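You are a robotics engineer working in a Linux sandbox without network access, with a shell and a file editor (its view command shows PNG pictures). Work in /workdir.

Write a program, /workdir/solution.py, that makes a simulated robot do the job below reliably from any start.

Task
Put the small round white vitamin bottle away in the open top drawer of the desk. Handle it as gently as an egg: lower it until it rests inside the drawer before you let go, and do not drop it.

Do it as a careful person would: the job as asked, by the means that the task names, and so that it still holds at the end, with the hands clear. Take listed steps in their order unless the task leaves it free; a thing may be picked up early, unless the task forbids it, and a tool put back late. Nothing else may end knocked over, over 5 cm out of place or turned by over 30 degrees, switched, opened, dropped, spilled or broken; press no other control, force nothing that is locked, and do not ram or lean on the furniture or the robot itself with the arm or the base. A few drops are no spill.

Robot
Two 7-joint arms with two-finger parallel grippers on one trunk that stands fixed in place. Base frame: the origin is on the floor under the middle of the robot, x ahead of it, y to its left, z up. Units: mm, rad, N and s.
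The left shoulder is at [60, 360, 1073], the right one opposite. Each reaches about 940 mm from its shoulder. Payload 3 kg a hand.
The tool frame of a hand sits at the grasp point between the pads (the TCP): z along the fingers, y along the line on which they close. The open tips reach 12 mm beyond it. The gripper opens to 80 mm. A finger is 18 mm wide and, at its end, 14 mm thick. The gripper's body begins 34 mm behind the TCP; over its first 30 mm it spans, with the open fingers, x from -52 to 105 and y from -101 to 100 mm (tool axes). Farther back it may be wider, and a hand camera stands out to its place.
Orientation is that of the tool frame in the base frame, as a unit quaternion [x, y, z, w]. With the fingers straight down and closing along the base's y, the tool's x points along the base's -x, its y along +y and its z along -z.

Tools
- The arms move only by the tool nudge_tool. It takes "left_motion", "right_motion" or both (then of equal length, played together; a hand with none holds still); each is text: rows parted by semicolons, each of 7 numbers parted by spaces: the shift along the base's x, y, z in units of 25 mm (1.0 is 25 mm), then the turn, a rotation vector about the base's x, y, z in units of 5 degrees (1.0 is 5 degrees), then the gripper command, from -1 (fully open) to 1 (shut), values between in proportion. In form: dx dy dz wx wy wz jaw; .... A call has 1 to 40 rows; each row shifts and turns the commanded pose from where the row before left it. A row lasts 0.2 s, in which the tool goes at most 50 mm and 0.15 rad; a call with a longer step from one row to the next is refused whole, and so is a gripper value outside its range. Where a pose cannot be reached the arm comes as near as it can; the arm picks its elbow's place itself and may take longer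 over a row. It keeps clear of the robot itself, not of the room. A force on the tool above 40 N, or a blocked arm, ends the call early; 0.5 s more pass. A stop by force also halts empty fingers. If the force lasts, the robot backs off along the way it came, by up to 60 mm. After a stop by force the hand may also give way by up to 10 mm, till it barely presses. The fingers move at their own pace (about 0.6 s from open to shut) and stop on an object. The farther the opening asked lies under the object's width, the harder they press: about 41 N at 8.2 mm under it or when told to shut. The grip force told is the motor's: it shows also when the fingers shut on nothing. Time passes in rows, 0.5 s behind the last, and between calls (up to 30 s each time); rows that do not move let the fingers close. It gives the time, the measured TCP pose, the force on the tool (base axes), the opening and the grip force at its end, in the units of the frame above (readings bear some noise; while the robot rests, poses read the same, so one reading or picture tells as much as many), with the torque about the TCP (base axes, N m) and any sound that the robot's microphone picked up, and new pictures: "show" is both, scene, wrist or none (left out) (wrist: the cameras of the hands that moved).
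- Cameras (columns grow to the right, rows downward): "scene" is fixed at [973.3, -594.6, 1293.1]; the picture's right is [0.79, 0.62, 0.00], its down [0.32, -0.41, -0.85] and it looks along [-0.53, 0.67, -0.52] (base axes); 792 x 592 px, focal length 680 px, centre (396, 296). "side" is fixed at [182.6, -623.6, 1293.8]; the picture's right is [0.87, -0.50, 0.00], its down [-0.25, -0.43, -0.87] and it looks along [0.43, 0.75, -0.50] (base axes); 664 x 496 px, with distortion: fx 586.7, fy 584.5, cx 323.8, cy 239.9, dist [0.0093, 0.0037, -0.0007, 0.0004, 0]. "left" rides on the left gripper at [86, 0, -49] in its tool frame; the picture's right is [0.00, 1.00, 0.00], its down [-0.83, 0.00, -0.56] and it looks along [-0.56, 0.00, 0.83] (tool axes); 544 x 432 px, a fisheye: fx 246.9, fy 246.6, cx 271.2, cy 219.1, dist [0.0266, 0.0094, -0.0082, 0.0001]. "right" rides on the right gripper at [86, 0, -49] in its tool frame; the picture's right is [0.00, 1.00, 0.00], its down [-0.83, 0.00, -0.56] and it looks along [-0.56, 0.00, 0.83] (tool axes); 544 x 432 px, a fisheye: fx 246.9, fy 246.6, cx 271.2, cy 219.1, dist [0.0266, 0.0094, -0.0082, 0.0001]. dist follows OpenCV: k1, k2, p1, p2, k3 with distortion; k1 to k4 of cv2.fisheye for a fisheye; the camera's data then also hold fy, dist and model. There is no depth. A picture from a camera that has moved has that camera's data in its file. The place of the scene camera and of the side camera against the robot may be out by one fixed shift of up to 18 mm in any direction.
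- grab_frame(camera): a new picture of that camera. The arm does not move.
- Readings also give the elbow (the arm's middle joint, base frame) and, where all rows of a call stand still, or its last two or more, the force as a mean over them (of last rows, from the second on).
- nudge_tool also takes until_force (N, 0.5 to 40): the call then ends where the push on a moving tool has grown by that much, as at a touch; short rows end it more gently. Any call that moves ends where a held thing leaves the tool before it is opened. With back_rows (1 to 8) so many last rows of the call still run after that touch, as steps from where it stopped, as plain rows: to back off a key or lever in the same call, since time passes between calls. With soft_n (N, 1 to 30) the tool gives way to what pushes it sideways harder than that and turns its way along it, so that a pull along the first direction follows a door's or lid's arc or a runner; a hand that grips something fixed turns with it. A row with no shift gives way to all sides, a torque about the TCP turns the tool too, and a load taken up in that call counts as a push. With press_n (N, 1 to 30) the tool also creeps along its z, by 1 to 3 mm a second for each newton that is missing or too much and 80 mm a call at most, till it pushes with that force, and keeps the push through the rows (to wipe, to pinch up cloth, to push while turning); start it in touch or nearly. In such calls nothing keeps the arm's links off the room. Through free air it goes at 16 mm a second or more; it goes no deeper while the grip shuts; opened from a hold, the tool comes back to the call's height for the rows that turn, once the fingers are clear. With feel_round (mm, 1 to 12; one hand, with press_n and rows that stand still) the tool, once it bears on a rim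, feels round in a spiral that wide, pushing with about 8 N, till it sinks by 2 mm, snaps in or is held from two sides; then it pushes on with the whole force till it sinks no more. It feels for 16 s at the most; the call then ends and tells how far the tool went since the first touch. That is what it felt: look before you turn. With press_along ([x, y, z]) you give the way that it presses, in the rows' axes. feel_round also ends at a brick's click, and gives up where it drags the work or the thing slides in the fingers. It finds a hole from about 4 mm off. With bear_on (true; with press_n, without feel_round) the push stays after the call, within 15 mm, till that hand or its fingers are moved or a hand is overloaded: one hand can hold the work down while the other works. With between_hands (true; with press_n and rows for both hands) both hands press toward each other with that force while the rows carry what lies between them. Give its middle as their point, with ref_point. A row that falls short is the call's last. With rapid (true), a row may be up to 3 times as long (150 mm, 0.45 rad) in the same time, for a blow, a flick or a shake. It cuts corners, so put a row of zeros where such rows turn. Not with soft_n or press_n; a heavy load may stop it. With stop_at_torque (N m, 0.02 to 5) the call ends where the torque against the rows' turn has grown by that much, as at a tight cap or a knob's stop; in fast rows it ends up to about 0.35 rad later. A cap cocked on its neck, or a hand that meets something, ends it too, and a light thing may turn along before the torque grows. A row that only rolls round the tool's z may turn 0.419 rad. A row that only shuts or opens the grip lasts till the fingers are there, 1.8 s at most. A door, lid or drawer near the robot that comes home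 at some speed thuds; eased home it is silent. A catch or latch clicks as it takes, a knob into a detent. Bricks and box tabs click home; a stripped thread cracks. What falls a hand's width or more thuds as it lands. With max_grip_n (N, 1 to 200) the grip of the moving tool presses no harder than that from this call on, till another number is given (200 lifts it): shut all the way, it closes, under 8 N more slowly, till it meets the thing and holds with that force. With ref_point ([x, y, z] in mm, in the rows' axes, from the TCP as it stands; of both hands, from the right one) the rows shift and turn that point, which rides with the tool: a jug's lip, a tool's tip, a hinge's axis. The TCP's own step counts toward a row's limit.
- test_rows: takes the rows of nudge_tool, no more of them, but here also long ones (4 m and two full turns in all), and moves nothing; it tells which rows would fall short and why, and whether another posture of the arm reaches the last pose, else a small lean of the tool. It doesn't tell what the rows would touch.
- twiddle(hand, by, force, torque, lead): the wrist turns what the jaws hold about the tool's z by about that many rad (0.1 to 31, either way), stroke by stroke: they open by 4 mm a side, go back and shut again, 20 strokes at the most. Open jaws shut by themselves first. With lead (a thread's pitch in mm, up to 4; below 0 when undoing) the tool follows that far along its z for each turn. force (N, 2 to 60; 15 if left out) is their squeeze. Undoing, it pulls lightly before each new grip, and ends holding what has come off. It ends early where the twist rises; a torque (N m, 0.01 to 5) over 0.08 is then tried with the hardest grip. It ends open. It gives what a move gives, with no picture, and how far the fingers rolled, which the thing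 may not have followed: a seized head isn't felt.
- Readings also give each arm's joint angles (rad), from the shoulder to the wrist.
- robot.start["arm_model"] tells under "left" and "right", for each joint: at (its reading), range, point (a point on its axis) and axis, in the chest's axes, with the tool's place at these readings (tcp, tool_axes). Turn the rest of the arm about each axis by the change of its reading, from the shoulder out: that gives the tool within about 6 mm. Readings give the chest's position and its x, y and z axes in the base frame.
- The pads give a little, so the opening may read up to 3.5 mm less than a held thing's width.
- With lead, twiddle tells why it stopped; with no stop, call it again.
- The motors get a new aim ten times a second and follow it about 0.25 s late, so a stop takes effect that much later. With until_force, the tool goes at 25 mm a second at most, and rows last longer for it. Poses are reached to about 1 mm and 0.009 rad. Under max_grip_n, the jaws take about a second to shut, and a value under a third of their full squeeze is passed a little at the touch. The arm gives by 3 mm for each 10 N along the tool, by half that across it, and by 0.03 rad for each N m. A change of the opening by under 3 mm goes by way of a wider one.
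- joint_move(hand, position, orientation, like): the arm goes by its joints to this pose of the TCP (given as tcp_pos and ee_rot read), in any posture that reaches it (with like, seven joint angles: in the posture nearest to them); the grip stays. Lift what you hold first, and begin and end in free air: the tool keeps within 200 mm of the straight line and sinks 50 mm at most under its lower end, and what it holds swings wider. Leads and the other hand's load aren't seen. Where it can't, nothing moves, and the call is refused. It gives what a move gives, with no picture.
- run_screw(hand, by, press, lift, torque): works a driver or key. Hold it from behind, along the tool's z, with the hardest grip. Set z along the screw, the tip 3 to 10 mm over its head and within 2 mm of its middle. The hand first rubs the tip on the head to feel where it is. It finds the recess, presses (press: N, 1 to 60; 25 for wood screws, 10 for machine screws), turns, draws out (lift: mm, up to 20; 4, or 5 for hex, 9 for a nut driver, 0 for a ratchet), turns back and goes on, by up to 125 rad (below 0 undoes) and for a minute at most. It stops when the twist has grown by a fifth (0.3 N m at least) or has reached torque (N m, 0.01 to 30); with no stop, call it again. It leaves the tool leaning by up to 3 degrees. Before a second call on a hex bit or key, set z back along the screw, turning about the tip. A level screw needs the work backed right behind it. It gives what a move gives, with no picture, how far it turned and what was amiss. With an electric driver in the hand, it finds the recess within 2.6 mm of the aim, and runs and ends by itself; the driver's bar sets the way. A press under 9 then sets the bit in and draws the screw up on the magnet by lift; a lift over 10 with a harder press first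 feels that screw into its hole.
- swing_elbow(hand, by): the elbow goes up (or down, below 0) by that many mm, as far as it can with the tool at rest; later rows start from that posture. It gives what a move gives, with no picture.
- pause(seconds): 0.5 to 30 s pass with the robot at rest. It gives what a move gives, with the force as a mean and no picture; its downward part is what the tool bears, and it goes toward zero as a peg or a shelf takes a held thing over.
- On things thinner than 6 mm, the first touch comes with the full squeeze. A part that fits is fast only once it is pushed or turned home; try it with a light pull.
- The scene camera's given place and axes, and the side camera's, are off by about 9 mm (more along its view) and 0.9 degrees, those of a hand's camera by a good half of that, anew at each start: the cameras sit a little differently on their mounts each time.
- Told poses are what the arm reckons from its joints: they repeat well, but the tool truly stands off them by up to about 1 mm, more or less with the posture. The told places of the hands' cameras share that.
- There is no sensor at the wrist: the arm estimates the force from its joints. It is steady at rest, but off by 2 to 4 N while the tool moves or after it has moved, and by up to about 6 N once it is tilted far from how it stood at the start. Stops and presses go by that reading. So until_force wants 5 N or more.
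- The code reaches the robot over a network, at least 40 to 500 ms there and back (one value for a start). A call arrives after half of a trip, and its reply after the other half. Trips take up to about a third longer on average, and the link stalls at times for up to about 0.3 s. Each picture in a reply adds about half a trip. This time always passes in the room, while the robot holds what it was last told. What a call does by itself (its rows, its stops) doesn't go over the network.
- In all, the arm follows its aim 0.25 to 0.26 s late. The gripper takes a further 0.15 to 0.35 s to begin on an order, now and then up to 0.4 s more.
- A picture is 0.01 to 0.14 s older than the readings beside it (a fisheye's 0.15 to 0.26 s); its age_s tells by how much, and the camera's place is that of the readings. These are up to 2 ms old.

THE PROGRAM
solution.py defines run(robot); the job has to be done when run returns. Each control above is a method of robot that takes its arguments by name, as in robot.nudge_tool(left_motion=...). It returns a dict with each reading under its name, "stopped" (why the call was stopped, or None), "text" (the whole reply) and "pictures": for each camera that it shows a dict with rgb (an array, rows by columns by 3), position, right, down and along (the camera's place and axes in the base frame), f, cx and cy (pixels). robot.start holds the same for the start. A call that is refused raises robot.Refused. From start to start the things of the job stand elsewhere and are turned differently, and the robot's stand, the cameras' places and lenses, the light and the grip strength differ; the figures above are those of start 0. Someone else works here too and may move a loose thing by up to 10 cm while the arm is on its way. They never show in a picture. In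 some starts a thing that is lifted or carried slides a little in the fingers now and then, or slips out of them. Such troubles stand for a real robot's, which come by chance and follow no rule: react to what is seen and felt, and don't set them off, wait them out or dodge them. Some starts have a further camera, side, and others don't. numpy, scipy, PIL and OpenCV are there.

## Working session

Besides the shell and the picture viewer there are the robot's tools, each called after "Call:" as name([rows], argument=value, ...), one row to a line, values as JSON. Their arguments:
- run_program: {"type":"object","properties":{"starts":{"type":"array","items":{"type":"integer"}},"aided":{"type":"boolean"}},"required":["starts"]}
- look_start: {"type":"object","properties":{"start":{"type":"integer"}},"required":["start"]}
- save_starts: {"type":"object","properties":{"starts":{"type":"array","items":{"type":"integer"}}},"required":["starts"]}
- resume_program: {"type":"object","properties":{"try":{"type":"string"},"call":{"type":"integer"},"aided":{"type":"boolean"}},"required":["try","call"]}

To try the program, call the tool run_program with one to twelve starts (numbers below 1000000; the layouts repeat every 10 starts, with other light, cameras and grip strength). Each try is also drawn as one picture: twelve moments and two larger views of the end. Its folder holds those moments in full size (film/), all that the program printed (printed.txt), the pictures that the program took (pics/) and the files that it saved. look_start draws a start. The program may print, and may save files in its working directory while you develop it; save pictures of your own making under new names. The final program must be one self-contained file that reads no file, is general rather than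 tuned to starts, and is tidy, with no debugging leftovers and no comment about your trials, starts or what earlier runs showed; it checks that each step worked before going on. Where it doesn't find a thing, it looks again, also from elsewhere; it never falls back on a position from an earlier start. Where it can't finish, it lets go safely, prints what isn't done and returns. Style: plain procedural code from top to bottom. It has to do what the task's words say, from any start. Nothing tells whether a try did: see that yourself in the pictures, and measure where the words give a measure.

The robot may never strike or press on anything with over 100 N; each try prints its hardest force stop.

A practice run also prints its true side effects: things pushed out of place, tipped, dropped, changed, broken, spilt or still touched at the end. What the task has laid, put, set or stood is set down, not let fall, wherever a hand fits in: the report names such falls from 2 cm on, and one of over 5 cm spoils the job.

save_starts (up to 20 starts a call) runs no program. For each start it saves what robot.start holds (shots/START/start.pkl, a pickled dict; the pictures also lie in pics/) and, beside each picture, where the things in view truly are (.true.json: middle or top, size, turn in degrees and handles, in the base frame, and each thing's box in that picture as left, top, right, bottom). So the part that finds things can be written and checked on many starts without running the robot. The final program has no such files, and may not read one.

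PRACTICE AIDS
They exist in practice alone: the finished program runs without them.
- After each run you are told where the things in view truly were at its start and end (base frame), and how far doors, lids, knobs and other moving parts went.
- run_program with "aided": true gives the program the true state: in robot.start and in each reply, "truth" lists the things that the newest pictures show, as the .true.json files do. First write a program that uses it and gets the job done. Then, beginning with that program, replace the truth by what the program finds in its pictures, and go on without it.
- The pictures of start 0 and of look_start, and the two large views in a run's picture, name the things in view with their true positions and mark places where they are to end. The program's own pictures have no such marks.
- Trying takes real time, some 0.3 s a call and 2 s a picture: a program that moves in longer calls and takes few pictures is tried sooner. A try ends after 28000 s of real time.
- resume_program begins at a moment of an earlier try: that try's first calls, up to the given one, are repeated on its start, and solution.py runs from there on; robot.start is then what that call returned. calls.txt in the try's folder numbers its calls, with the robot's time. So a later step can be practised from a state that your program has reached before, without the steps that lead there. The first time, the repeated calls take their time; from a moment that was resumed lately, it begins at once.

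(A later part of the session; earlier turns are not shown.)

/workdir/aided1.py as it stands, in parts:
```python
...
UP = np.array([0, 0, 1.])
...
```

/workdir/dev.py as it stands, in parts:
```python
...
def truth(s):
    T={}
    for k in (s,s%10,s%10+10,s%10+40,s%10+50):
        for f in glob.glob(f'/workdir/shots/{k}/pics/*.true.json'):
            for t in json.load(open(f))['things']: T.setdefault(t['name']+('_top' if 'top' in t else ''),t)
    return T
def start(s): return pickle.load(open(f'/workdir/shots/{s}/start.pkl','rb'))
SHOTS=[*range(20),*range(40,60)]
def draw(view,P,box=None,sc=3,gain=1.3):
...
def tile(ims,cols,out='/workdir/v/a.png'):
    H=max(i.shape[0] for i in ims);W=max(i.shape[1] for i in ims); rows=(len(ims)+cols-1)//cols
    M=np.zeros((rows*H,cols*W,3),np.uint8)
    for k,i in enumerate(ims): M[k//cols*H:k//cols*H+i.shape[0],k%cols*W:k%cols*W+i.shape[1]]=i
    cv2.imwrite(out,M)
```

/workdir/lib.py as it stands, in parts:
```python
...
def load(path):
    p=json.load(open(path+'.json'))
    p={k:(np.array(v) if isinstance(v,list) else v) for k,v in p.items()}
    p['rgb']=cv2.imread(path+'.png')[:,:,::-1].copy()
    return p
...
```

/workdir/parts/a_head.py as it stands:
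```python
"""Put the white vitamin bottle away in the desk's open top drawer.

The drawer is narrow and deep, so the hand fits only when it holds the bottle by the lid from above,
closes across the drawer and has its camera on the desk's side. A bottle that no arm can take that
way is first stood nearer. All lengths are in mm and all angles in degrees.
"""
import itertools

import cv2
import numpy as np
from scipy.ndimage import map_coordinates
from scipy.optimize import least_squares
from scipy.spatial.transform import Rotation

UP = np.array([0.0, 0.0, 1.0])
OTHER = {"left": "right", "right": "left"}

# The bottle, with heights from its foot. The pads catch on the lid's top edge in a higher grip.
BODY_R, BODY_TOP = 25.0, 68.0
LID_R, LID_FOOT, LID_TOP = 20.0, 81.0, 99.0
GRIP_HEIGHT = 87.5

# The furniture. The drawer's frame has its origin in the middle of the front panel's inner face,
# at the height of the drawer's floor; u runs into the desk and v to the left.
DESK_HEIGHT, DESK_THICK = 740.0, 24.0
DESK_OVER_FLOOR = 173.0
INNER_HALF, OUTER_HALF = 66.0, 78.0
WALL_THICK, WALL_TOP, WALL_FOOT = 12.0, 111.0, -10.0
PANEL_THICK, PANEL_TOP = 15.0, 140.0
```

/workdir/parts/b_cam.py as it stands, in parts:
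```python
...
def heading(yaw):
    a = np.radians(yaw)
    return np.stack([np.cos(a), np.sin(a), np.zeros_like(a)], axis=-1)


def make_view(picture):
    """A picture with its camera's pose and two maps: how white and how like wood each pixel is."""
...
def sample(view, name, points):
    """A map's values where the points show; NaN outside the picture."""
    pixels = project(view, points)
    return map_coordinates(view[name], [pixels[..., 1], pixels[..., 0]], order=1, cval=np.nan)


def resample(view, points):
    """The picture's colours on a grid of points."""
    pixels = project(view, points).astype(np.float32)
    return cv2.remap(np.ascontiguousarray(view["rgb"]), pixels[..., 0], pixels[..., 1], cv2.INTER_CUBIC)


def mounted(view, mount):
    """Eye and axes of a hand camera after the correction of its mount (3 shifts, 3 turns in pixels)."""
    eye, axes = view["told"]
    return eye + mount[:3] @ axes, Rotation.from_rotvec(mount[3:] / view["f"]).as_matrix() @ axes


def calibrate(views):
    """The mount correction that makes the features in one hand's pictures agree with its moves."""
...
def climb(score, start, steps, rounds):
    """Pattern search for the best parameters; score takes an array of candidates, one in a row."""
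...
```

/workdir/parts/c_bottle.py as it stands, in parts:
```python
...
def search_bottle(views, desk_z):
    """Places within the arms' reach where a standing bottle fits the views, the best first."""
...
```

```bash
cd /workdir && cat aided1.py && cat t4.py && cat lib.py mont.py
```

```text
import numpy as np, pickle
from scipy.spatial.transform import Rotation as Rot
np.set_printoptions(precision=1, suppress=True)
SH = {'left': np.array([60, 360, 1073.]), 'right': np.array([60, -360, 1073.])}
UP = np.array([0, 0, 1.])

def att(yaw, lean=0):
    return Rot.from_euler('ZY', [yaw, -lean], degrees=True) * Rot.from_quat([0, 1, 0, 0])

def stretch(hand, p, yaw, lean):
    z = att(yaw, lean).apply([0, 0, 1])
    f = p - 207 * z - SH[hand]
    a = f @ z
    return np.hypot(a, np.linalg.norm(f - a * z) - 88)

def azim(hand, p):
    return np.degrees(np.arctan2(p[1] - SH[hand][1], p[0] - SH[hand][0]))

def run(robot):
    import io, contextlib
    with open('trace.txt', 'w') as f, contextlib.redirect_stdout(f):
        run2(robot)

def run2(robot):
    S = {'st': robot.start, 'left': [0, 0], 'right': [0, 0], 'jaw': {'left': -1, 'right': -1}}
    log = [('start', robot.start)]
    T = {}
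    def note(tag, hand=None):
        st = S['st']; log.append((tag, st))
        for t in st.get('truth') or []:
            T[t['name'] + ('_top' if 'top' in t else '')] = t
        b = T['vitamin bottle']
        if hand:
            print(len(log) - 1, tag, hand, st['time_s'], (st['stopped'] or '')[:90], st[hand + '_tcp_pos'], 'F', st.get(hand + '_mean force'), 'w', st[hand + '_grip_width'], st[hand + '_finger_force'], 'q7', st[hand + '_joint angles'][6], '| B', b['centre'], b['tilt'], T['lid']['centre'], [l for l in st['text'].split('\n') if ':' not in l or 'sound' in l])
    def go(tag, hand, p, yaw=None, lean=None, jaw=None, step=35, turn=7, still=2, **kw):
        st = S['st']
        y0, l0 = S[hand]
        yaw = y0 if yaw is None else yaw; lean = l0 if lean is None else lean
        if jaw is not None: S['jaw'][hand] = jaw
        p0 = np.array(st[hand + '_tcp_pos']); R = Rot.from_quat(st[hand + '_ee_rot'])
        d = np.array(p) - p0
        n = int(max(1, np.ceil(np.linalg.norm(d) / step), np.ceil(np.hypot(yaw - y0, lean - l0) / turn)))
        rows = []
        for i in range(1, n + 1):
            R1 = att(y0 + (yaw - y0) * i / n, l0 + (lean - l0) * i / n)
            rows.append([*(d / n / 25), *(np.degrees((R1 * R.inv()).as_rotvec()) / 5), S['jaw'][hand]]); R = R1
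        rows += [[0] * 6 + [S['jaw'][hand]]] * still
        S[hand] = [yaw, lean]
        while rows:
            part, rows = rows[:40], rows[40:]
            k = dict(kw)
            if rows: k.pop('show', None)
            S['st'] = robot.nudge_tool(**{hand + '_motion': ';'.join(' '.join('%.4f' % v for v in r) for r in part)}, **k)
            if S['st']['stopped']: break
        note(tag, hand)
    def tcp(h): return np.array(S['st'][h + '_tcp_pos'])
    def lid():
        b = T['vitamin bottle']['centre']; return np.array([b[0], b[1], 831.])
    def park(h):
        go('up', h, [*tcp(h)[:2], max(tcp(h)[2], 1000)])
        go('park', h, [400, SH[h][1] * 1.2, 1100], 0, 0)
    note('start')
    if 'top desk drawer_top' not in T:
        go('seek', 'right', [600, -200, 1000], show='both')
    if 'top desk drawer_top' not in T:
        go('seek', 'right', [600, -120, 950], show='both')
    dr = T['top desk drawer_top']; D = np.array(dr['top']); a = dr['yaw'] + 90
    u = np.array([np.cos(np.radians(a)), np.sin(np.radians(a)), 0]); v = np.cross(UP, u)
    G = D - 79 * u - 8 * v + 91 * UP
    other = {'left': 'right', 'right': 'left'}
    def pick(h, lean):
        p = lid(); yaw = azim(h, p)
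        q = p - 60 * np.array([np.cos(np.radians(yaw)), np.sin(np.radians(yaw)), 0]) * (1 + lean / 15)
        go('look', h, q + [0, 0, 170], yaw + 45, 0, show='wrist')
        go('look', h, q + [0, 0, 130], yaw - 45, 0, show='wrist')
        go('look', h, p + [0, 0, 110] - 30 * np.array([np.cos(np.radians(yaw)), np.sin(np.radians(yaw)), 0]), yaw, max(lean, 20), show='wrist')
        for _ in range(3):
            p = lid()
            go('hover', h, p + [0, 0, 45], yaw, lean, show='wrist')
            if np.linalg.norm(p - lid()) < 2: break
        go('down', h, p, step=8, show='wrist')
        go('near', h, p, jaw=-.25, still=2)
        S['jaw'][h] = 1
        for _ in range(4):
            S['st'] = robot.nudge_tool(**{h + '_motion': '0 0 0 0 0 0 1;0 0 0 0 0 0 1;0 0 0 0 0 0 1'}, max_grip_n=15); note('close', h)
            if S['st'][h + '_finger_force'] > 8: break
        go('held', h, tcp(h), show='wrist')
        go('lift', h, p + [0, 0, 25], step=5, show='wrist')
    def setdown(h, p):
        go('low', h, p + [0, 0, 14], step=10, show='wrist')
        go('touch', h, p + [0, 0, -5], step=.8, until_force=5, show='both')
        go('open', h, tcp(h), jaw=-.5, still=6, show='wrist')
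        go('rise', h, tcp(h) + [0, 0, 60], step=10, show='both')
    B = lid()
    direct = [h for h in SH if stretch(h, B, 0, 0) < 708 and stretch(h, G, 0, 0) < 700]
    print('stretch', {h: (stretch(h, B, 0, 0), stretch(h, G, 0, 0)) for h in SH})
    placer = direct[0] if direct else min(SH, key=lambda h: stretch(h, G, 0, 0))
    if not direct:
        f = min(SH, key=lambda h: stretch(h, B, 0, 0))
        park(other[f])
        lean = next(l for l in range(0, 50, 5) if stretch(f, B + [0, 0, 45], azim(f, B), l) < 700)
        pick(f, lean)
        St = D + 115 * u + 195 * v; St[2] = 831
        if stretch(placer, St, 0, 0) > 705:
            St = D + 120 * u + 60 * v; St[2] = 834
        print('stage', St, stretch(placer, St, 0, 0), lean)
        go('carry', f, St + [0, 0, 25], step=15, show='wrist')
        setdown(f, St)
        if f != placer: park(f)
    else:
        park(other[placer])
    h = placer
    go('up', h, [*tcp(h)[:2], max(tcp(h)[2], 1000)])
    az = azim(h, G)
    yp = min(a + 180, az + 195) if h == 'right' else a - 180
    go('survey', h, G + 40 * u + [0, 0, 240], a, 15, show='wrist')
    go('survey', h, G + 30 * u - 20 * v + [0, 0, 180], (a + yp) / 2, 0, show='wrist')
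    go('survey', h, G - 70 * u + [0, 0, 140], yp, 0, show='wrist')
    go('up', h, [*tcp(h)[:2], 980], az, 0)
    pick(h, 0)
    E = G + 190 * u; E[2] = 856
    if stretch(h, E, 0, 0) > 705: E = G + 100 * u + 80 * v; E[2] = 856
    go('carry', h, E, yp, step=15, turn=5, show='wrist')
    go('carry', h, [*G[:2], 856], yp, step=15, show='wrist')
    go('lower', h, [*G[:2], 720], yp, step=12, show='both')
    setdown(h, G)
    go('up', h, [*G[:2], 900], show='both')
    pickle.dump(log, open('log.pkl', 'wb'))
    print('END')
from dev import *
ims=[]
for run in ['003_start0','004_start1','004_start2','004_start3']:
    L=pickle.load(open(f'runs/{run}/log.pkl','rb'))
    for h in ['left','right']:
        V=[(tag,make_view(st['pictures'][h]),st) for tag,st in L if h in (st.get('pictures') or {})]
        C=[v for tag,v,st in V if tag in('start','look','survey','hover')]
        if len(C)<3: continue
        t=time.time(); m=calibrate(C); t=time.time()-t
        for tag,v,st in V: v['eye'],v['axes']=mounted(v,m)
        B=[(v,st) for tag,v,st in V if tag in('look','hover','down')]
        tr=[x for x in B[-1][1]['truth'] if x['name']=='vitamin bottle'][0]; f0=np.array(tr['centre'])-[0,0,48]
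        print(run,h,m,'%.1fs'%t,'all',*[(fit_bottle([v for v,_ in B[k:]],f0+[3,3,0],True)[0]-f0) for k in (0,-2,-1)],'%.2f'%fit_bottle([v for v,_ in B],f0,True)[1])
        f,_=fit_bottle([v for v,_ in B],f0,True)
        if len(ims)<8:
          for v,_ in (B[1],B[-1]):
            P,N,W=bottle_outline(v['eye'],f[None],UP[None],12); ims.append(draw(v,P[W]))
tile(ims,4)
import numpy as np, cv2, json, pickle, glob
np.set_printoptions(precision=2,suppress=True,linewidth=200)
def load(path):
    p=json.load(open(path+'.json'))
    p={k:(np.array(v) if isinstance(v,list) else v) for k,v in p.items()}
    p['rgb']=cv2.imread(path+'.png')[:,:,::-1].copy()
    return p
def axes(p): return np.array([p['right'],p['down'],p['along']],float)
def project(p,P):
    P=np.asarray(P,float)
    c=(P-p['position'])@axes(p).T
    x,y,z=c[...,0],c[...,1],c[...,2]
    fy=p.get('fy',p['f'])
    if p.get('model')=='fisheye':
        r=np.hypot(x,y)+1e-9; t=np.arctan2(r,z); k=p['dist']; t2=t*t
        td=t*(1+t2*(k[0]+t2*(k[1]+t2*(k[2]+t2*k[3]))))
        td=np.where(t<1.45,td,1e3)
        a,b=x/r*td,y/r*td
    else:
        z=np.where(z>1,z,1e-6)
        a,b=x/z,y/z
        if p.get('dist') is not None:
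            k1,k2,p1,p2,k3=p['dist']; r2=np.minimum(a*a+b*b,4); g=1+r2*(k1+r2*(k2+r2*k3))
            a,b=a*g+2*p1*a*b+p2*(r2+2*a*a), b*g+p1*(r2+2*b*b)+2*p2*a*b
    return np.stack([a*p['f']+p['cx'],b*fy+p['cy']],-1)
def ray(p,uv):
    uv=np.asarray(uv,float)
    a=(uv[...,0]-p['cx'])/p['f']; b=(uv[...,1]-p['cy'])/p.get('fy',p['f'])
    if p.get('model')=='fisheye':
        td=np.hypot(a,b)+1e-9; t=td.copy(); k=p['dist']
        for _ in range(8):
            t2=t*t; t=td/(1+t2*(k[0]+t2*(k[1]+t2*(k[2]+t2*k[3]))))
        c=np.stack([a/td*np.sin(t),b/td*np.sin(t),np.cos(t)],-1)
    else:
        c=np.stack([a,b,np.ones_like(a)],-1); c/=np.linalg.norm(c,axis=-1,keepdims=True)
    return c@axes(p)
def tri(obs):
    A=np.zeros((3,3));b=np.zeros(3);L=[]
    for p,uv in obs:
        d=ray(p,uv); M=np.eye(3)-np.outer(d,d); A+=M; b+=M@p['position']; L.append((M,p['position']))
    X=np.linalg.solve(A,b)
    return X,[round(float(np.linalg.norm(M@(X-o))),1) for M,o in L]
def ortho(p,o,u,v,ur,vr,res=1.0):
    a=np.arange(ur[0],ur[1],res);b=np.arange(vr[0],vr[1],res)
    P=np.asarray(o,float)+a[None,:,None]*np.asarray(u)+b[:,None,None]*np.asarray(v)
    uv=project(p,P).astype(np.float32)
    return cv2.remap(p['rgb'],uv[...,0],uv[...,1],cv2.INTER_CUBIC)
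import sys,cv2,numpy as np
out=sys.argv[1]; cols=int(sys.argv[2]); sc=float(sys.argv[3]); fs=sys.argv[4:]
ims=[]
for f in fs:
    im=cv2.imread(f)
    if im is None: continue
    im=cv2.resize(im,None,fx=sc,fy=sc,interpolation=cv2.INTER_AREA if sc<1 else cv2.INTER_CUBIC)
    cv2.putText(im,f[-34:],(3,14),0,0.45,(0,255,255),1)
    ims.append(im)
H=max(i.shape[0] for i in ims);W=max(i.shape[1] for i in ims)
rows=(len(ims)+cols-1)//cols
M=np.zeros((rows*H,cols*W,3),np.uint8)
for k,i in enumerate(ims): M[k//cols*H:k//cols*H+i.shape[0],k%cols*W:k%cols*W+i.shape[1]]=i
cv2.imwrite(out,M)
```

```bash
cd /workdir && python mont.py v/a.png 3 0.9 shots/0/pics/000_right.png shots/1/pics/000_right.png shots/3/pics/000_right.png shots/8/pics/000_right.png shots/9/pics/000_right.png shots/14/pics/000_right.png && ls shots/0/pics runs/004_start2 runs/004_start2/pics | head -100
```

```text
runs/004_start2:
calls.txt
film
film.png
log.pkl
pics
printed.txt
solution.py
trace.txt

runs/004_start2/pics:
000_left.json
000_left.png
000_right.json
000_right.png
000_scene.json
000_scene.png
000_side.json
000_side.png
003_left.json
003_left.png
005_left.json
005_left.png
006_left.json
006_left.png
008_left.json
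008_left.png
009_left.json
009_left.png
013_left.json
013_left.png
014_left.json
014_left.png
016_left.json
016_left.png
017_left.json
017_left.png
018_left.json
018_left.png
018_scene.json
018_scene.png
019_left.json
019_left.png
020_left.json
020_left.png
020_scene.json
020_scene.png
025_right.json
025_right.png
027_right.json
027_right.png
028_right.json
028_right.png
032_right.json
032_right.png
033_right.json
033_right.png
035_right.json
035_right.png
036_right.json
036_right.png
037_right.json
037_right.png
041_right.json
041_right.png
043_right.json
043_right.png
044_right.json
044_right.png
046_right.json
046_right.png
047_right.json
047_right.png
047_scene.json
047_scene.png
048_right.json
048_right.png
049_right.json
049_right.png
049_scene.json
049_scene.png
050_right.json
050_right.png
051_right.json
051_right.png
051_scene.json
051_scene.png
052_right.json
052_right.png
052_scene.json
052_scene.png

shots/0/pics:
000_left.json
000_left.png
000_left.true.json
000_right.json
000_right.png
000_right.true.json
000_scene.json
```

View /workdir/v/a.png

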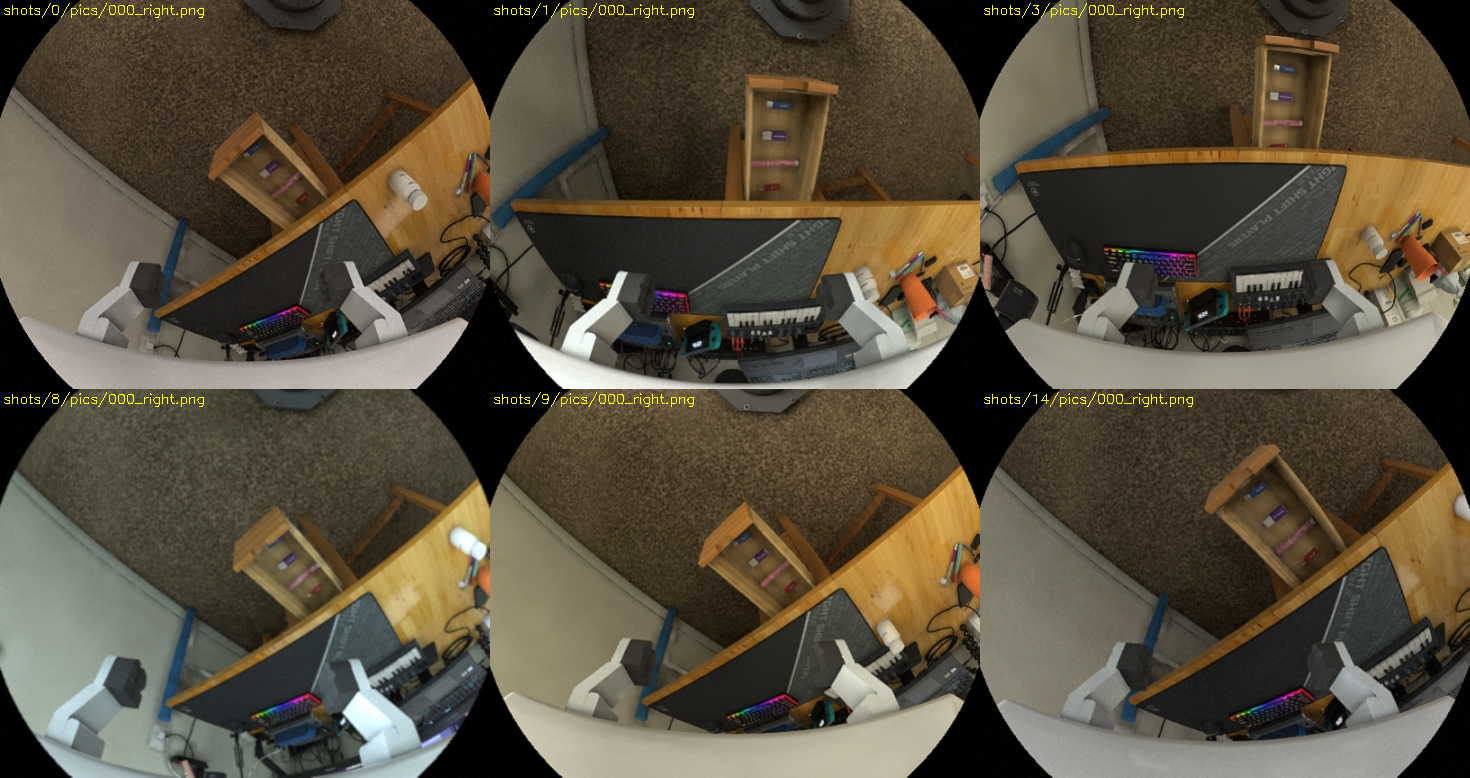

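```bash
cd /workdir && cat > parts/d_drawer.py <<'EOF'


# ---------------------------------------------------------------- the drawer
# A drawer is five numbers: its origin, its yaw, and how far the desk's edge lies behind the origin.

def from_drawer(drawer, u, v, z):
    """Base-frame points of drawer-frame coordinates."""
    u, v, z = (np.asarray(a, float)[..., None] for a in (u, v, z))
    return drawer[..., :3] + u * heading(drawer[..., 3]) + v * heading(drawer[..., 3] + 90) + z * UP


def to_drawer(drawer, points):
    """Drawer-frame u, v and z of base-frame points."""
    offset = points - drawer[..., :3]
    return ((offset * heading(drawer[..., 3])).sum(-1), (offset * heading(drawer[..., 3] + 90)).sum(-1),
            offset[..., 2])


def drawer_edges(eye, drawers, count):
    """Points and outward normals of the edges at which the drawer and the desk stand out from the room."""
    drawers = drawers[:, None]
    eye_u, eye_v, _ = to_drawer(drawers, eye)
    depth, spread = drawers[..., 4], np.linspace(0, 1, count)
    front, left = -heading(drawers[..., 3]), heading(drawers[..., 3] + 90)
    edges = [(-PANEL_THICK, (2 * spread - 1) * (OUTER_HALF - 8),
              np.where(eye_u < -PANEL_THICK, WALL_FOOT, PANEL_TOP), front)]
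    for side in (-1, 1):
        edges.append((15 + 0.6 * depth * spread, side * OUTER_HALF,
                      np.where(side * eye_v > OUTER_HALF, WALL_FOOT, WALL_TOP), side * left))
        edges.append((depth, side * (170 + 150 * spread),
                      DESK_OVER_FLOOR - DESK_THICK * (eye_u < depth), front))
    points = [from_drawer(drawers, u, v, z) for u, v, z, _ in edges]
    normals = [np.broadcast_to(edge[3], line.shape) for edge, line in zip(edges, points)]
    return np.stack(points, 1), np.stack(normals, 1)


def drawer_contrast(view, drawers, margin, count=14):
    """For each drawer and edge, how much more like wood it is just inside the edge than just outside."""
    points, normals = drawer_edges(view["eye"], drawers, count)
    margin = np.maximum(margin, 1.2 * np.linalg.norm(points - view["eye"], axis=-1, keepdims=True) / view["f"])
    step = sample(view, "wood", points - margin * normals) - sample(view, "wood", points + margin * normals)
    return np.tanh(np.nan_to_num(step) / 0.3).mean(-1)


def fit_drawer(views, drawer, free_height=False, margins=(10, 5, 0)):
    """The drawer near a guess, and how well it fits in the best view."""
    for margin in margins:
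        size = max(margin, 2.0)
        drawer = climb(lambda drawers: sum(drawer_contrast(view, drawers, margin).sum(1) for view in views),
                       drawer, [size, size, size * free_height, size / 3, size], 2 if margin else 4)
    return drawer, max(drawer_contrast(view, drawer[None], 4).mean() for view in views)


def search_drawer(view):
    """The open drawer that fits a hand camera's picture best, and how well it does."""
    soft = dict(view, wood=cv2.GaussianBlur(view["wood"], (0, 0), 2.5))
    drawers = np.array([(x, y, DESK_HEIGHT - DESK_OVER_FLOOR, yaw, depth)
                        for x in range(200, 850, 20) for y in range(-600, 600, 20)
                        for yaw in range(-90, 91, 9) for depth in (220,)], float)
    contrast = drawer_contrast(soft, drawers, 14, count=3)
    score = contrast[:, [0, 1, 3]].sum(1) + 0.4 * contrast[:, [2, 4]].sum(1)
    found = []
    for _ in range(5):
        guess = drawers[np.argmax(score)].copy()
        score[np.linalg.norm((drawers - guess) * [1, 1, 0, 3, 0], axis=1) < 45] = -9
        depths = np.array([[*guess[:4], depth] for depth in range(120, 360, 10)])
        guess = depths[np.argmax(drawer_contrast(soft, depths, 14).sum(1))]
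        found.append(fit_drawer([view], guess))
    return max(found, key=lambda f: f[1])
EOF
cat >> dev.py <<'EOF'
def true_drawer(s):
    d=truth(s)['top desk drawer_top']; a=d['yaw']+90
    return np.array([*(np.array(d['top'])-166*heading(a)),a,220])
def true_foot(s):
    return np.array(truth(s)['vitamin bottle']['centre'])-[0,0,48]
EOF
cat > t5.py <<'EOF'
from dev import *
for s in SHOTS:
    st=start(s); V={k:make_view(p) for k,p in st['pictures'].items()}
    t=time.time(); o=''
    for h in ('right','left'):
        d,q=search_drawer(V[h]); o+=f'{h} {np.round(d-true_drawer(s))[[0,1,3,4]]} {q:.2f} | '
    t1=time.time()-t; t=time.time()
    r=search_bottle(list(V.values()),740); f=r[0][1]
    alt=[a for a,g in r if np.linalg.norm(g-f)>50][0]
    print(s,o,'%.1fs'%t1,'B',np.round(f-true_foot(s)),'%.2f %.2f'%(r[0][0],alt),'%.1fs'%(time.time()-t))
EOF
python t5.py
```

```text
0 right [ 2. -2.  0.  1.] 0.82 | left [ 8. -3.  0.  3.] 0.78 |  0.8s B [-7. 39.  0.] 1.54 0.52 1.0s
1 right [ 0.  4. -0.  5.] 0.84 | left [-5. -7.  0.  6.] 0.78 |  0.8s B [-7.  2.  0.] 1.44 0.70 1.1s
2 right [-2. -2. -1.  5.] 0.77 | left [-2.  1.  0.  3.] 0.76 |  0.7s B [-5. -3.  0.] 1.53 0.53 1.1s
3 right [ 8. -8.  0. -5.] 0.73 | left [275. 162.   1.  47.] 0.37 |  0.8s B [-10.   9.   0.] 1.61 0.54 1.1s
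4 right [-9.  1. -1. 10.] 0.92 | left [ 5. -3.  0.  5.] 0.71 |  0.7s B [-7. 38.  0.] 1.20 0.57 1.0s
5 right [-0. -4. -1. -0.] 0.90 | left [  4. -11.   0.   7.] 0.73 |  0.8s B [-14.  10.   0.] 1.73 0.64 1.0s
6 right [ -2. -11.   1.   2.] 0.84 | left [ 5. -7.  1.  8.] 0.72 |  0.8s B [6. 4. 0.] 1.45 0.47 1.1s
7 right [-7.  1. -1. -5.] 0.83 | left [  5. -16.   1.   9.] 0.70 |  0.9s B [ -2. -12.   0.] 1.69 0.66 1.0s
8 right [-2. -9. -0.  8.] 0.78 | left [-5. 11.  1. -0.] 0.65 |  0.8s B [-0.  8.  0.] 1.68 0.65 1.1s
9 right [-4. -4.  0. -2.] 0.77 | left [-1. 13.  0. -1.] 0.61 |  0.8s B [-20.  -8.   0.] 1.61 0.57 1.1s
10 right [-6. -7. -0.  0.] 0.87 | left [-12. -15.  -0.   6.] 0.72 |  0.7s B [16.  4.  0.] 1.64 0.56 1.0s
11 right [-18.  -1.  -0.   4.] 0.66 | left [-12. -12.   0.   8.] 0.71 |  0.8s B [-14.  -2.   0.] 1.63 0.56 1.0s
12 right [-10.   4.  -1.   4.] 0.87 | left [  2. -12.   0.   3.] 0.72 |  0.8s B [-30.  -2.   0.] 1.58 0.92 1.1s
13 right [-6. -3.  0. -1.] 0.81 | left [ 35.   4.   0. -30.] 0.51 |  0.8s B [-18.   9.   0.] 1.69 1.18 1.1s
14 right [-5. -1.  0. -2.] 0.89 | left [ 2. -3.  0.  5.] 0.70 |  0.8s B [2. 4. 0.] 1.39 0.58 1.1s
15 right [7. 4. 0. 6.] 0.81 | left [ -0. -20.   1.  10.] 0.66 |  0.8s B [8. 2. 0.] 1.46 0.77 1.0s
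16 right [12. -6.  0. -2.] 0.80 | left [ -7. -18.  -0.   6.] 0.70 |  0.8s B [13. -4.  0.] 1.71 1.26 1.1s
17 right [ -3. -12.  -0.  -1.] 0.87 | left [ 0. -8. -0.  6.] 0.81 |  0.8s B [ 3. -0.  0.] 1.39 0.46 1.2s
18 right [-4. -1.  0.  2.] 0.82 | left [-0. 16.  0. -5.] 0.65 |  0.8s B [1. 4. 0.] 1.50 0.55 1.1s
19 right [-8. -7. -1.  4.] 0.81 | left [ -5. -17.  -0.   6.] 0.71 |  0.8s B [2. 2. 0.] 1.70 0.58 1.0s
40 right [ 4. -1. -0.  2.] 0.80 | left [  7. -15.  -0.   6.] 0.72 |  0.9s B [-5.  3.  0.] 1.69 0.94 1.1s
41 right [-10.   9.   0.   7.] 0.73 | left [ 70. -11.   1. -67.] 0.55 |  0.8s B [-25.  12.   0.] 1.60 0.56 1.0s
42 right [ 2.  3. -1.  4.] 0.82 | left [-2. -9.  0.  5.] 0.75 |  0.7s B [11. 18.  0.] 1.63 0.54 1.0s
43 right [-6. -1.  0.  4.] 0.81 | left [ 0. -7.  0.  6.] 0.75 |  0.8s B [ 1. 11.  0.] 1.43 1.09 1.0s
44 right [ 3. -8. -0.  4.] 0.92 | left [  3. -14.  -0.   8.] 0.67 |  0.7s B [ 4. -1.  0.] 1.42 0.62 1.0s
45 right [-1. -3. -0.  0.] 0.88 | left [-3. -1. -0. -1.] 0.75 |  0.8s B [ -5. -15.   0.] 1.68 0.67 1.1s
46 right [-6. -6. -0.  5.] 0.86 | left [ 0. -7.  0.  1.] 0.57 |  0.9s B [ 1. -1.  0.] 1.69 0.57 1.1s
47 right [-5.  4. -1.  4.] 0.91 | left [ 6. -1.  0. -1.] 0.70 |  0.7s B [-4.  2.  0.] 1.47 0.75 1.0s
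48 right [-16. -13.  -0.   4.] 0.79 | left [ 1.  8. -0. -6.] 0.61 |  0.8s B [-8. 21.  0.] 1.70 1.18 1.0s
49 right [-0. -4.  0.  1.] 0.85 | left [ 5.  0. -0. -2.] 0.70 |  0.7s B [-0. -2.  0.] 1.73 0.55 0.9s
50 right [-4.  1. -1.  8.] 0.91 | left [-9. -5. -0.  5.] 0.74 |  0.8s B [-7.  2.  0.] 1.66 1.14 1.1s
51 right [-13.   5.  -0.   4.] 0.83 | left [ 67.  -6.   0. -68.] 0.67 |  0.8s B [ 4. -1.  0.] 1.62 0.58 1.1s
52 right [-4. -2.  0.  8.] 0.83 | left [ 5. -7.  1.  3.] 0.76 |  0.8s B [ 3. -3.  0.] 1.57 0.56 1.0s
53 right [-0.  1.  0. -3.] 0.60 | left [401. 356.  92. -28.] 0.38 |  0.8s B [-8. -1.  0.] 1.48 0.53 1.0s
54 right [-5.  2. -1.  6.] 0.92 | left [ 3. -4.  0.  3.] 0.72 |  0.8s B [-5. -4.  0.] 1.44 0.63 1.1s
55 right [ 1. -1.  0.  4.] 0.86 | left [-4.  1.  1.  4.] 0.72 |  0.8s B [ -8. -11.   0.] 1.60 0.59 1.0s
56 right [-1. -3. -0.  2.] 0.90 | left [  5. -23.   0.  10.] 0.72 |  0.7s B [-19.  16.   0.] 1.62 0.65 1.1s
57 right [-6. -7.  0.  1.] 0.86 | left [-1. -4.  0.  1.] 0.69 |  0.8s B [-3. -8.  0.] 1.44 0.49 1.1s
58 right [-6. -6. -1.  3.] 0.83 | left [-1.  8.  0. -1.] 0.77 |  0.7s B [-0.  2.  0.] 1.21 0.57 1.0s
59 right [-8. -3.  0.  9.] 0.88 | left [ -1. -21.   0.   8.] 0.72 |  0.8s B [ 7. -7.  0.] 1.68 0.60 1.0s
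```

```bash
cd /workdir && cat > t6.py <<'EOF'
from dev import *
ims=[]
for run in ['003_start0','004_start1','004_start2','004_start3']:
    L=pickle.load(open(f'runs/{run}/log.pkl','rb')); s=int(run[-1])
    h='right'
    V=[(tag,make_view(st['pictures'][h]),st) for tag,st in L if h in (st.get('pictures') or {})]
    C=[v for tag,v,st in V if tag in('start','look','survey','hover')]
    m=calibrate(C)
    for tag,v,st in V: v['eye'],v['axes']=mounted(v,m)
    S=[v for tag,v,st in V if tag in('start','survey')]
    K=[v for tag,v,st in V if tag in('carry',)]
    d0=true_drawer(s)
    print(run,[t for t,_,_ in V])
    for name,VV,fh in (('survey',S,True),('survey fix',S,False),('carry',K,False),('all',S+K,True)):
        t=time.time(); d,q=fit_drawer(VV,d0+[5,5,0,1,0],fh)
        print('  ',name,np.round(to_drawer(d0,d[:3]),1),d[3:]-d0[3:],'%.2f'%q,'%.1fs'%(time.time()-t))
    d,q=fit_drawer(S,d0,True)
    if s in(0,2):
      for v in (S[1],S[-1],K[-1]):
        P,N=drawer_edges(v['eye'],d[None],14); ims.append(draw(v,P.reshape(-1,3),box=(50,0,440),sc=1.15))
tile(ims,3)
EOF
python t6.py
```

```text
003_start0 ['start', 'start', 'survey', 'survey', 'survey', 'look', 'look', 'look', 'hover', 'down', 'close', 'lift', 'carry', 'carry', 'lower', 'low', 'touch', 'open', 'rise', 'up']
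   survey [-2.5 -0.4 -2. ] [0.08 5.75] 0.82 0.3s
   survey fix [-1.4 -0.4  0. ] [0. 3.] 0.82 0.1s
   carry [ 0.4 -0.4  0. ] [0. 2.] 0.58 0.1s
   all [-2.5 -0.4 -1.8] [0.08 5.25] 0.82 0.5s
004_start1 ['start', 'start', 'survey', 'survey', 'survey', 'look', 'look', 'look', 'hover', 'down', 'held', 'lift', 'carry', 'carry', 'lower', 'low', 'touch', 'open', 'rise', 'up']
   survey [-4.8  1.  -1.2] [0.17 5.25] 0.84 0.3s
   survey fix [-4.  1.  0.] [0.17 3.5 ] 0.84 0.1s
   carry [-4.2  1.2  0. ] [0.17 4.5 ] 0.51 0.1s
   all [-4.5  1.  -0.8] [0.17 4.5 ] 0.84 0.4s
004_start2 ['start', 'start', 'survey', 'survey', 'survey', 'look', 'look', 'look', 'hover', 'down', 'held', 'lift', 'carry', 'carry', 'lower', 'low', 'touch', 'open', 'rise', 'up']
   survey [-4.1 -1.2 -2.2] [-0.08  5.25] 0.76 0.3s
   survey fix [-2.8 -1.4  0. ] [-0.08  2.25] 0.76 0.1s
   carry [-2.7 -0.5  0. ] [-0.33  2.25] 0.54 0.1s
   all [-4.1 -1.2 -2.2] [-0.08  5.25] 0.76 0.5s
004_start3 ['start', 'start', 'survey', 'survey', 'survey', 'look', 'look', 'look', 'hover', 'down', 'held', 'lift', 'carry', 'carry', 'lower', 'low', 'touch', 'open', 'rise', 'up']
   survey [-3.8  0.7 -2.2] [-0.    4.75] 0.76 0.3s
   survey fix [-2.8  0.5  0. ] [-0.    2.25] 0.76 0.1s
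   carry [-0.5  0.2  0. ] [0.33 4.25] 0.54 0.1s
   all [-4.   0.7 -2.8] [0.08 5.25] 0.76 0.5s
```

View /workdir/v/a.png

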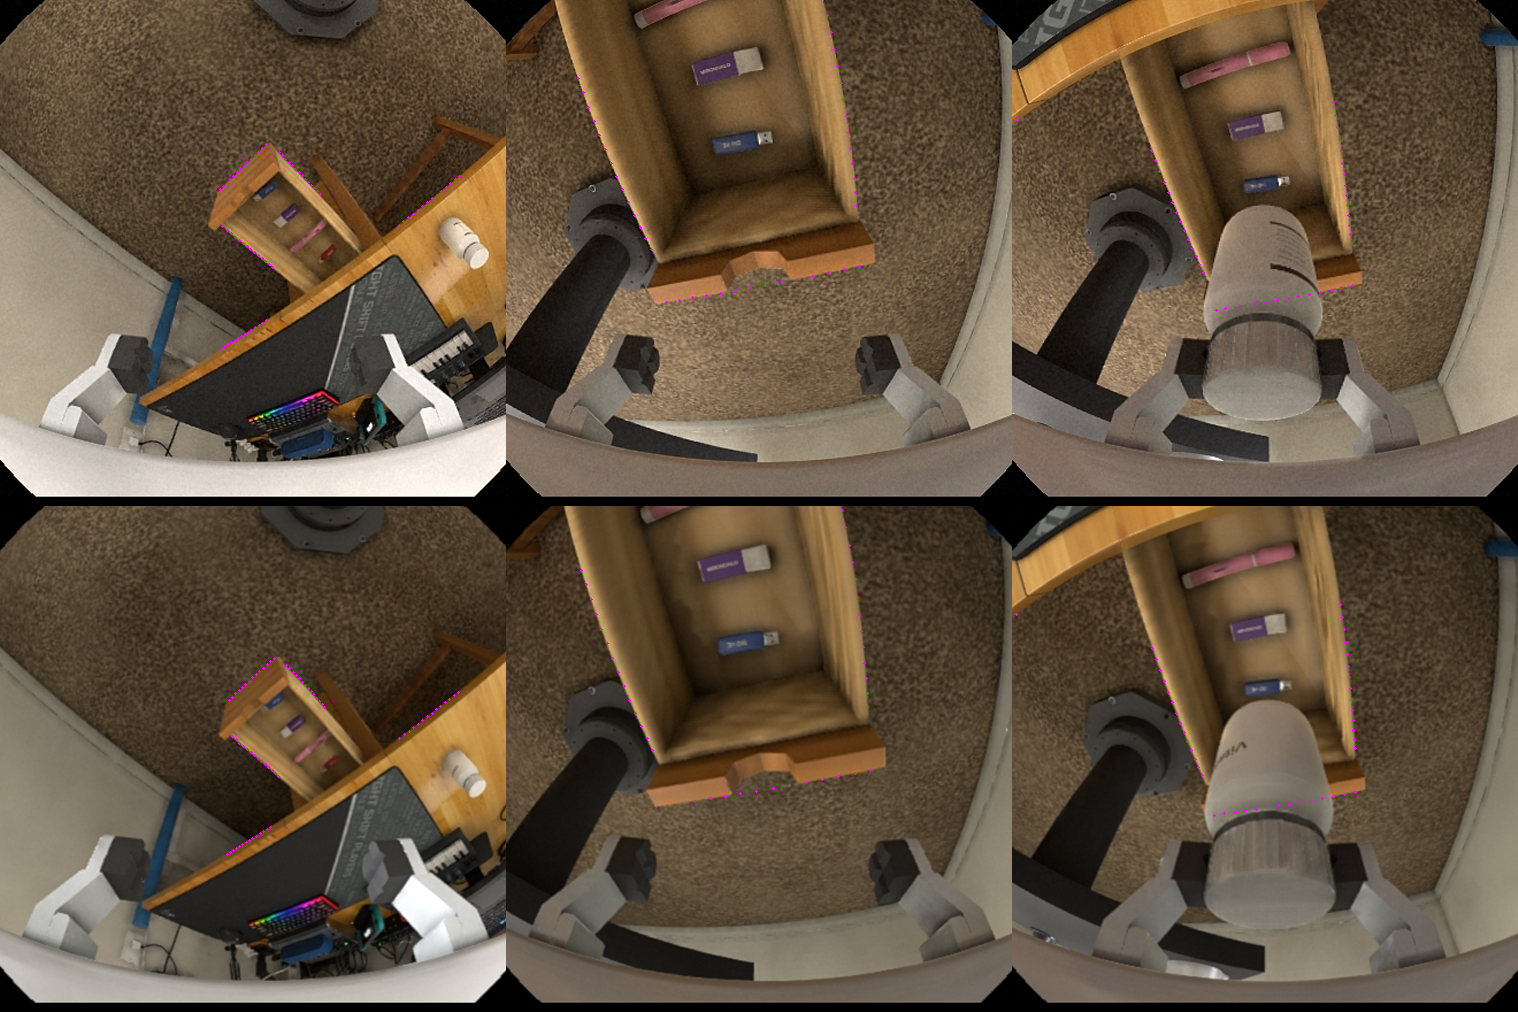

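```bash
cd /workdir && sed -i 's/PANEL_THICK, PANEL_TOP = 15.0, 140.0/PANEL_THICK, PANEL_TOP = 18.0, 140.0/' parts/a_head.py && cat > t7.py <<'EOF'
from dev import *
ims=[]
for run in ['003_start0','004_start1','004_start2','004_start3']:
    L=pickle.load(open(f'runs/{run}/log.pkl','rb')); s=int(run[-1])
    h='right'
    V=[(tag,make_view(st['pictures'][h]),st) for tag,st in L if h in (st.get('pictures') or {})]
    C=[v for tag,v,st in V if tag in('start','look','survey','hover')]
    m=calibrate(C)
    for tag,v,st in V: v['eye'],v['axes']=mounted(v,m)
    S=[v for tag,v,st in V if tag in('start','survey')]
    K=[v for tag,v,st in V if tag in('carry',)]
    d0=true_drawer(s)
    d,q=fit_drawer(S,d0,False)
    for v in (S[-1],K[-1]):
        print(np.round(to_drawer(d,v['eye'])))
        U,Vv=np.meshgrid(np.arange(0,230,.5),np.arange(-66,66,.5),indexing='ij')
        rgb=resample(v,from_drawer(d,U,Vv,4)).astype(np.float32)
        lg=np.log(cv2.GaussianBlur(rgb,(0,0),1.5)+8)
        c=np.stack([lg[...,0]-lg[...,1],lg[...,1]-lg[...,2]],-1)
        med=np.median(c[40:360,40:-40].reshape(-1,2),axis=0)
        dist=np.linalg.norm(c-med,axis=-1)
        a=np.clip(rgb[:,:,::-1]*1.6,0,255).astype(np.uint8)
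        b=cv2.applyColorMap(np.clip(dist*400,0,255).astype(np.uint8),cv2.COLORMAP_JET)
        ims.append(np.vstack([a,b]))
        print(med)
tile(ims,8)
im=cv2.imread('v/a.png'); cv2.imwrite('v/a.png',cv2.resize(im,None,fx=.75,fy=.75,interpolation=cv2.INTER_AREA))
EOF
python t7.py
```

```text
[103. -32. 285.]
[0.26 0.41]
[174. -29. 342.]
[0.25 0.37]
[105.  -8. 277.]
[0.21 0.43]
[176.  -7. 335.]
[0.2 0.4]
[ 97. -24. 279.]
[0.23 0.38]
[167. -24. 337.]
[0.22 0.34]
[113.  -3. 289.]
[0.23 0.43]
[183.  -5. 346.]
[0.21 0.4 ]
```

View /workdir/v/a.png

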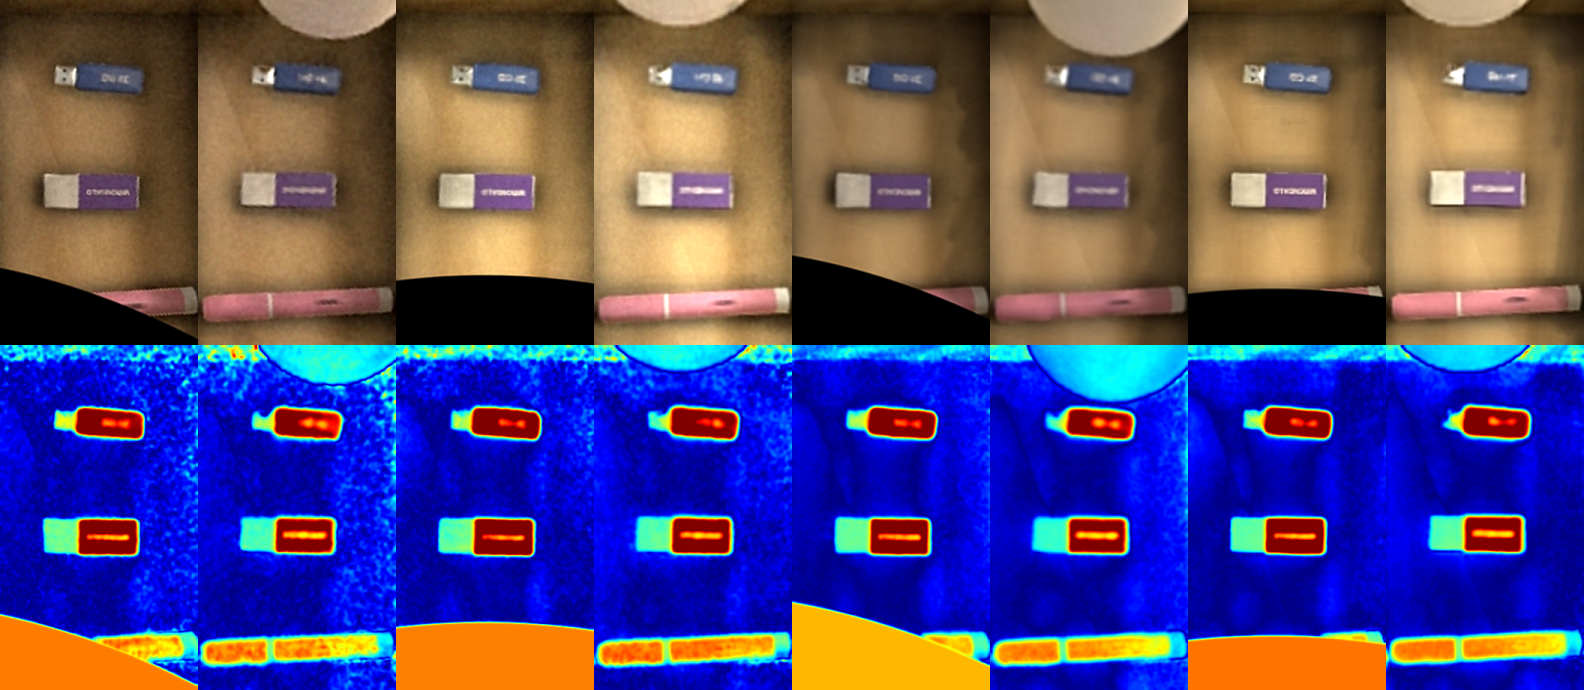

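```bash
cd /workdir && cat > t8.py <<'EOF'
from dev import *
print({round(true_foot(s)[2]) for s in SHOTS},{round(true_drawer(s)[2]) for s in SHOTS})
ims=[]
for run,h in [('003_start0','right'),('004_start1','left'),('004_start3','left')]:
    L=pickle.load(open(f'runs/{run}/log.pkl','rb')); s=int(run[-1])
    V=[(tag,make_view(st['pictures'][h]),st) for tag,st in L if h in (st.get('pictures') or {})]
    C=[v for tag,v,st in V if tag in('start','look','survey','hover')]
    m=calibrate(C)
    for tag,v,st in V: v['eye'],v['axes']=mounted(v,m)
    S=[v for tag,v,st in V if tag in('look',)]
    d=true_drawer(s)
    U,Vv=np.meshgrid(np.arange(226,700,2.),np.arange(-50,650,2.),indexing='ij')
    P=from_drawer(d,U,Vv,173)
    best=np.full(U.shape,9.); dark=np.ones(U.shape,bool)
    for k,v in enumerate(S):
        rgb=cv2.GaussianBlur(resample(v,P).astype(np.float32),(0,0),1)
        lg=np.log(rgb+8); c=lg[...,:2]-lg[...,1:]
        seen=rgb[:8].min(-1)>15
        ref=np.median(c[:8][seen],axis=0); br=np.median(lg[:8][seen][:,0])
        dist=np.linalg.norm((c-ref)*[2,1],axis=-1)
        best=np.minimum(best,dist); dark&=lg[...,0]<br-0.7
        if k!=1: ims.append(rgb[:,:,::-1].astype(np.uint8))
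    ims.append(cv2.applyColorMap(np.clip(best*400,0,255).astype(np.uint8),cv2.COLORMAP_JET))
    ims.append(np.dstack([(best>0.25)*255*~dark,(best>0.25)*120,(best>0.25)*120]).astype(np.uint8))
tile(ims,4)
EOF
python t8.py
```

```text
{740} {567}
numpy/_core/fromnumeric.py:3860: RuntimeWarning: Mean of empty slice.
  return _methods._mean(a, axis=axis, dtype=dtype,
numpy/_core/_methods.py:136: RuntimeWarning: invalid value encountered in divide
  ret = um.true_divide(
numpy/_core/_methods.py:144: RuntimeWarning: invalid value encountered in divide
  ret = ret.dtype.type(ret / rcount)
/workdir/t8.py:23: RuntimeWarning: invalid value encountered in cast
  ims.append(cv2.applyColorMap(np.clip(best*400,0,255).astype(np.uint8),cv2.COLORMAP_JET))
```

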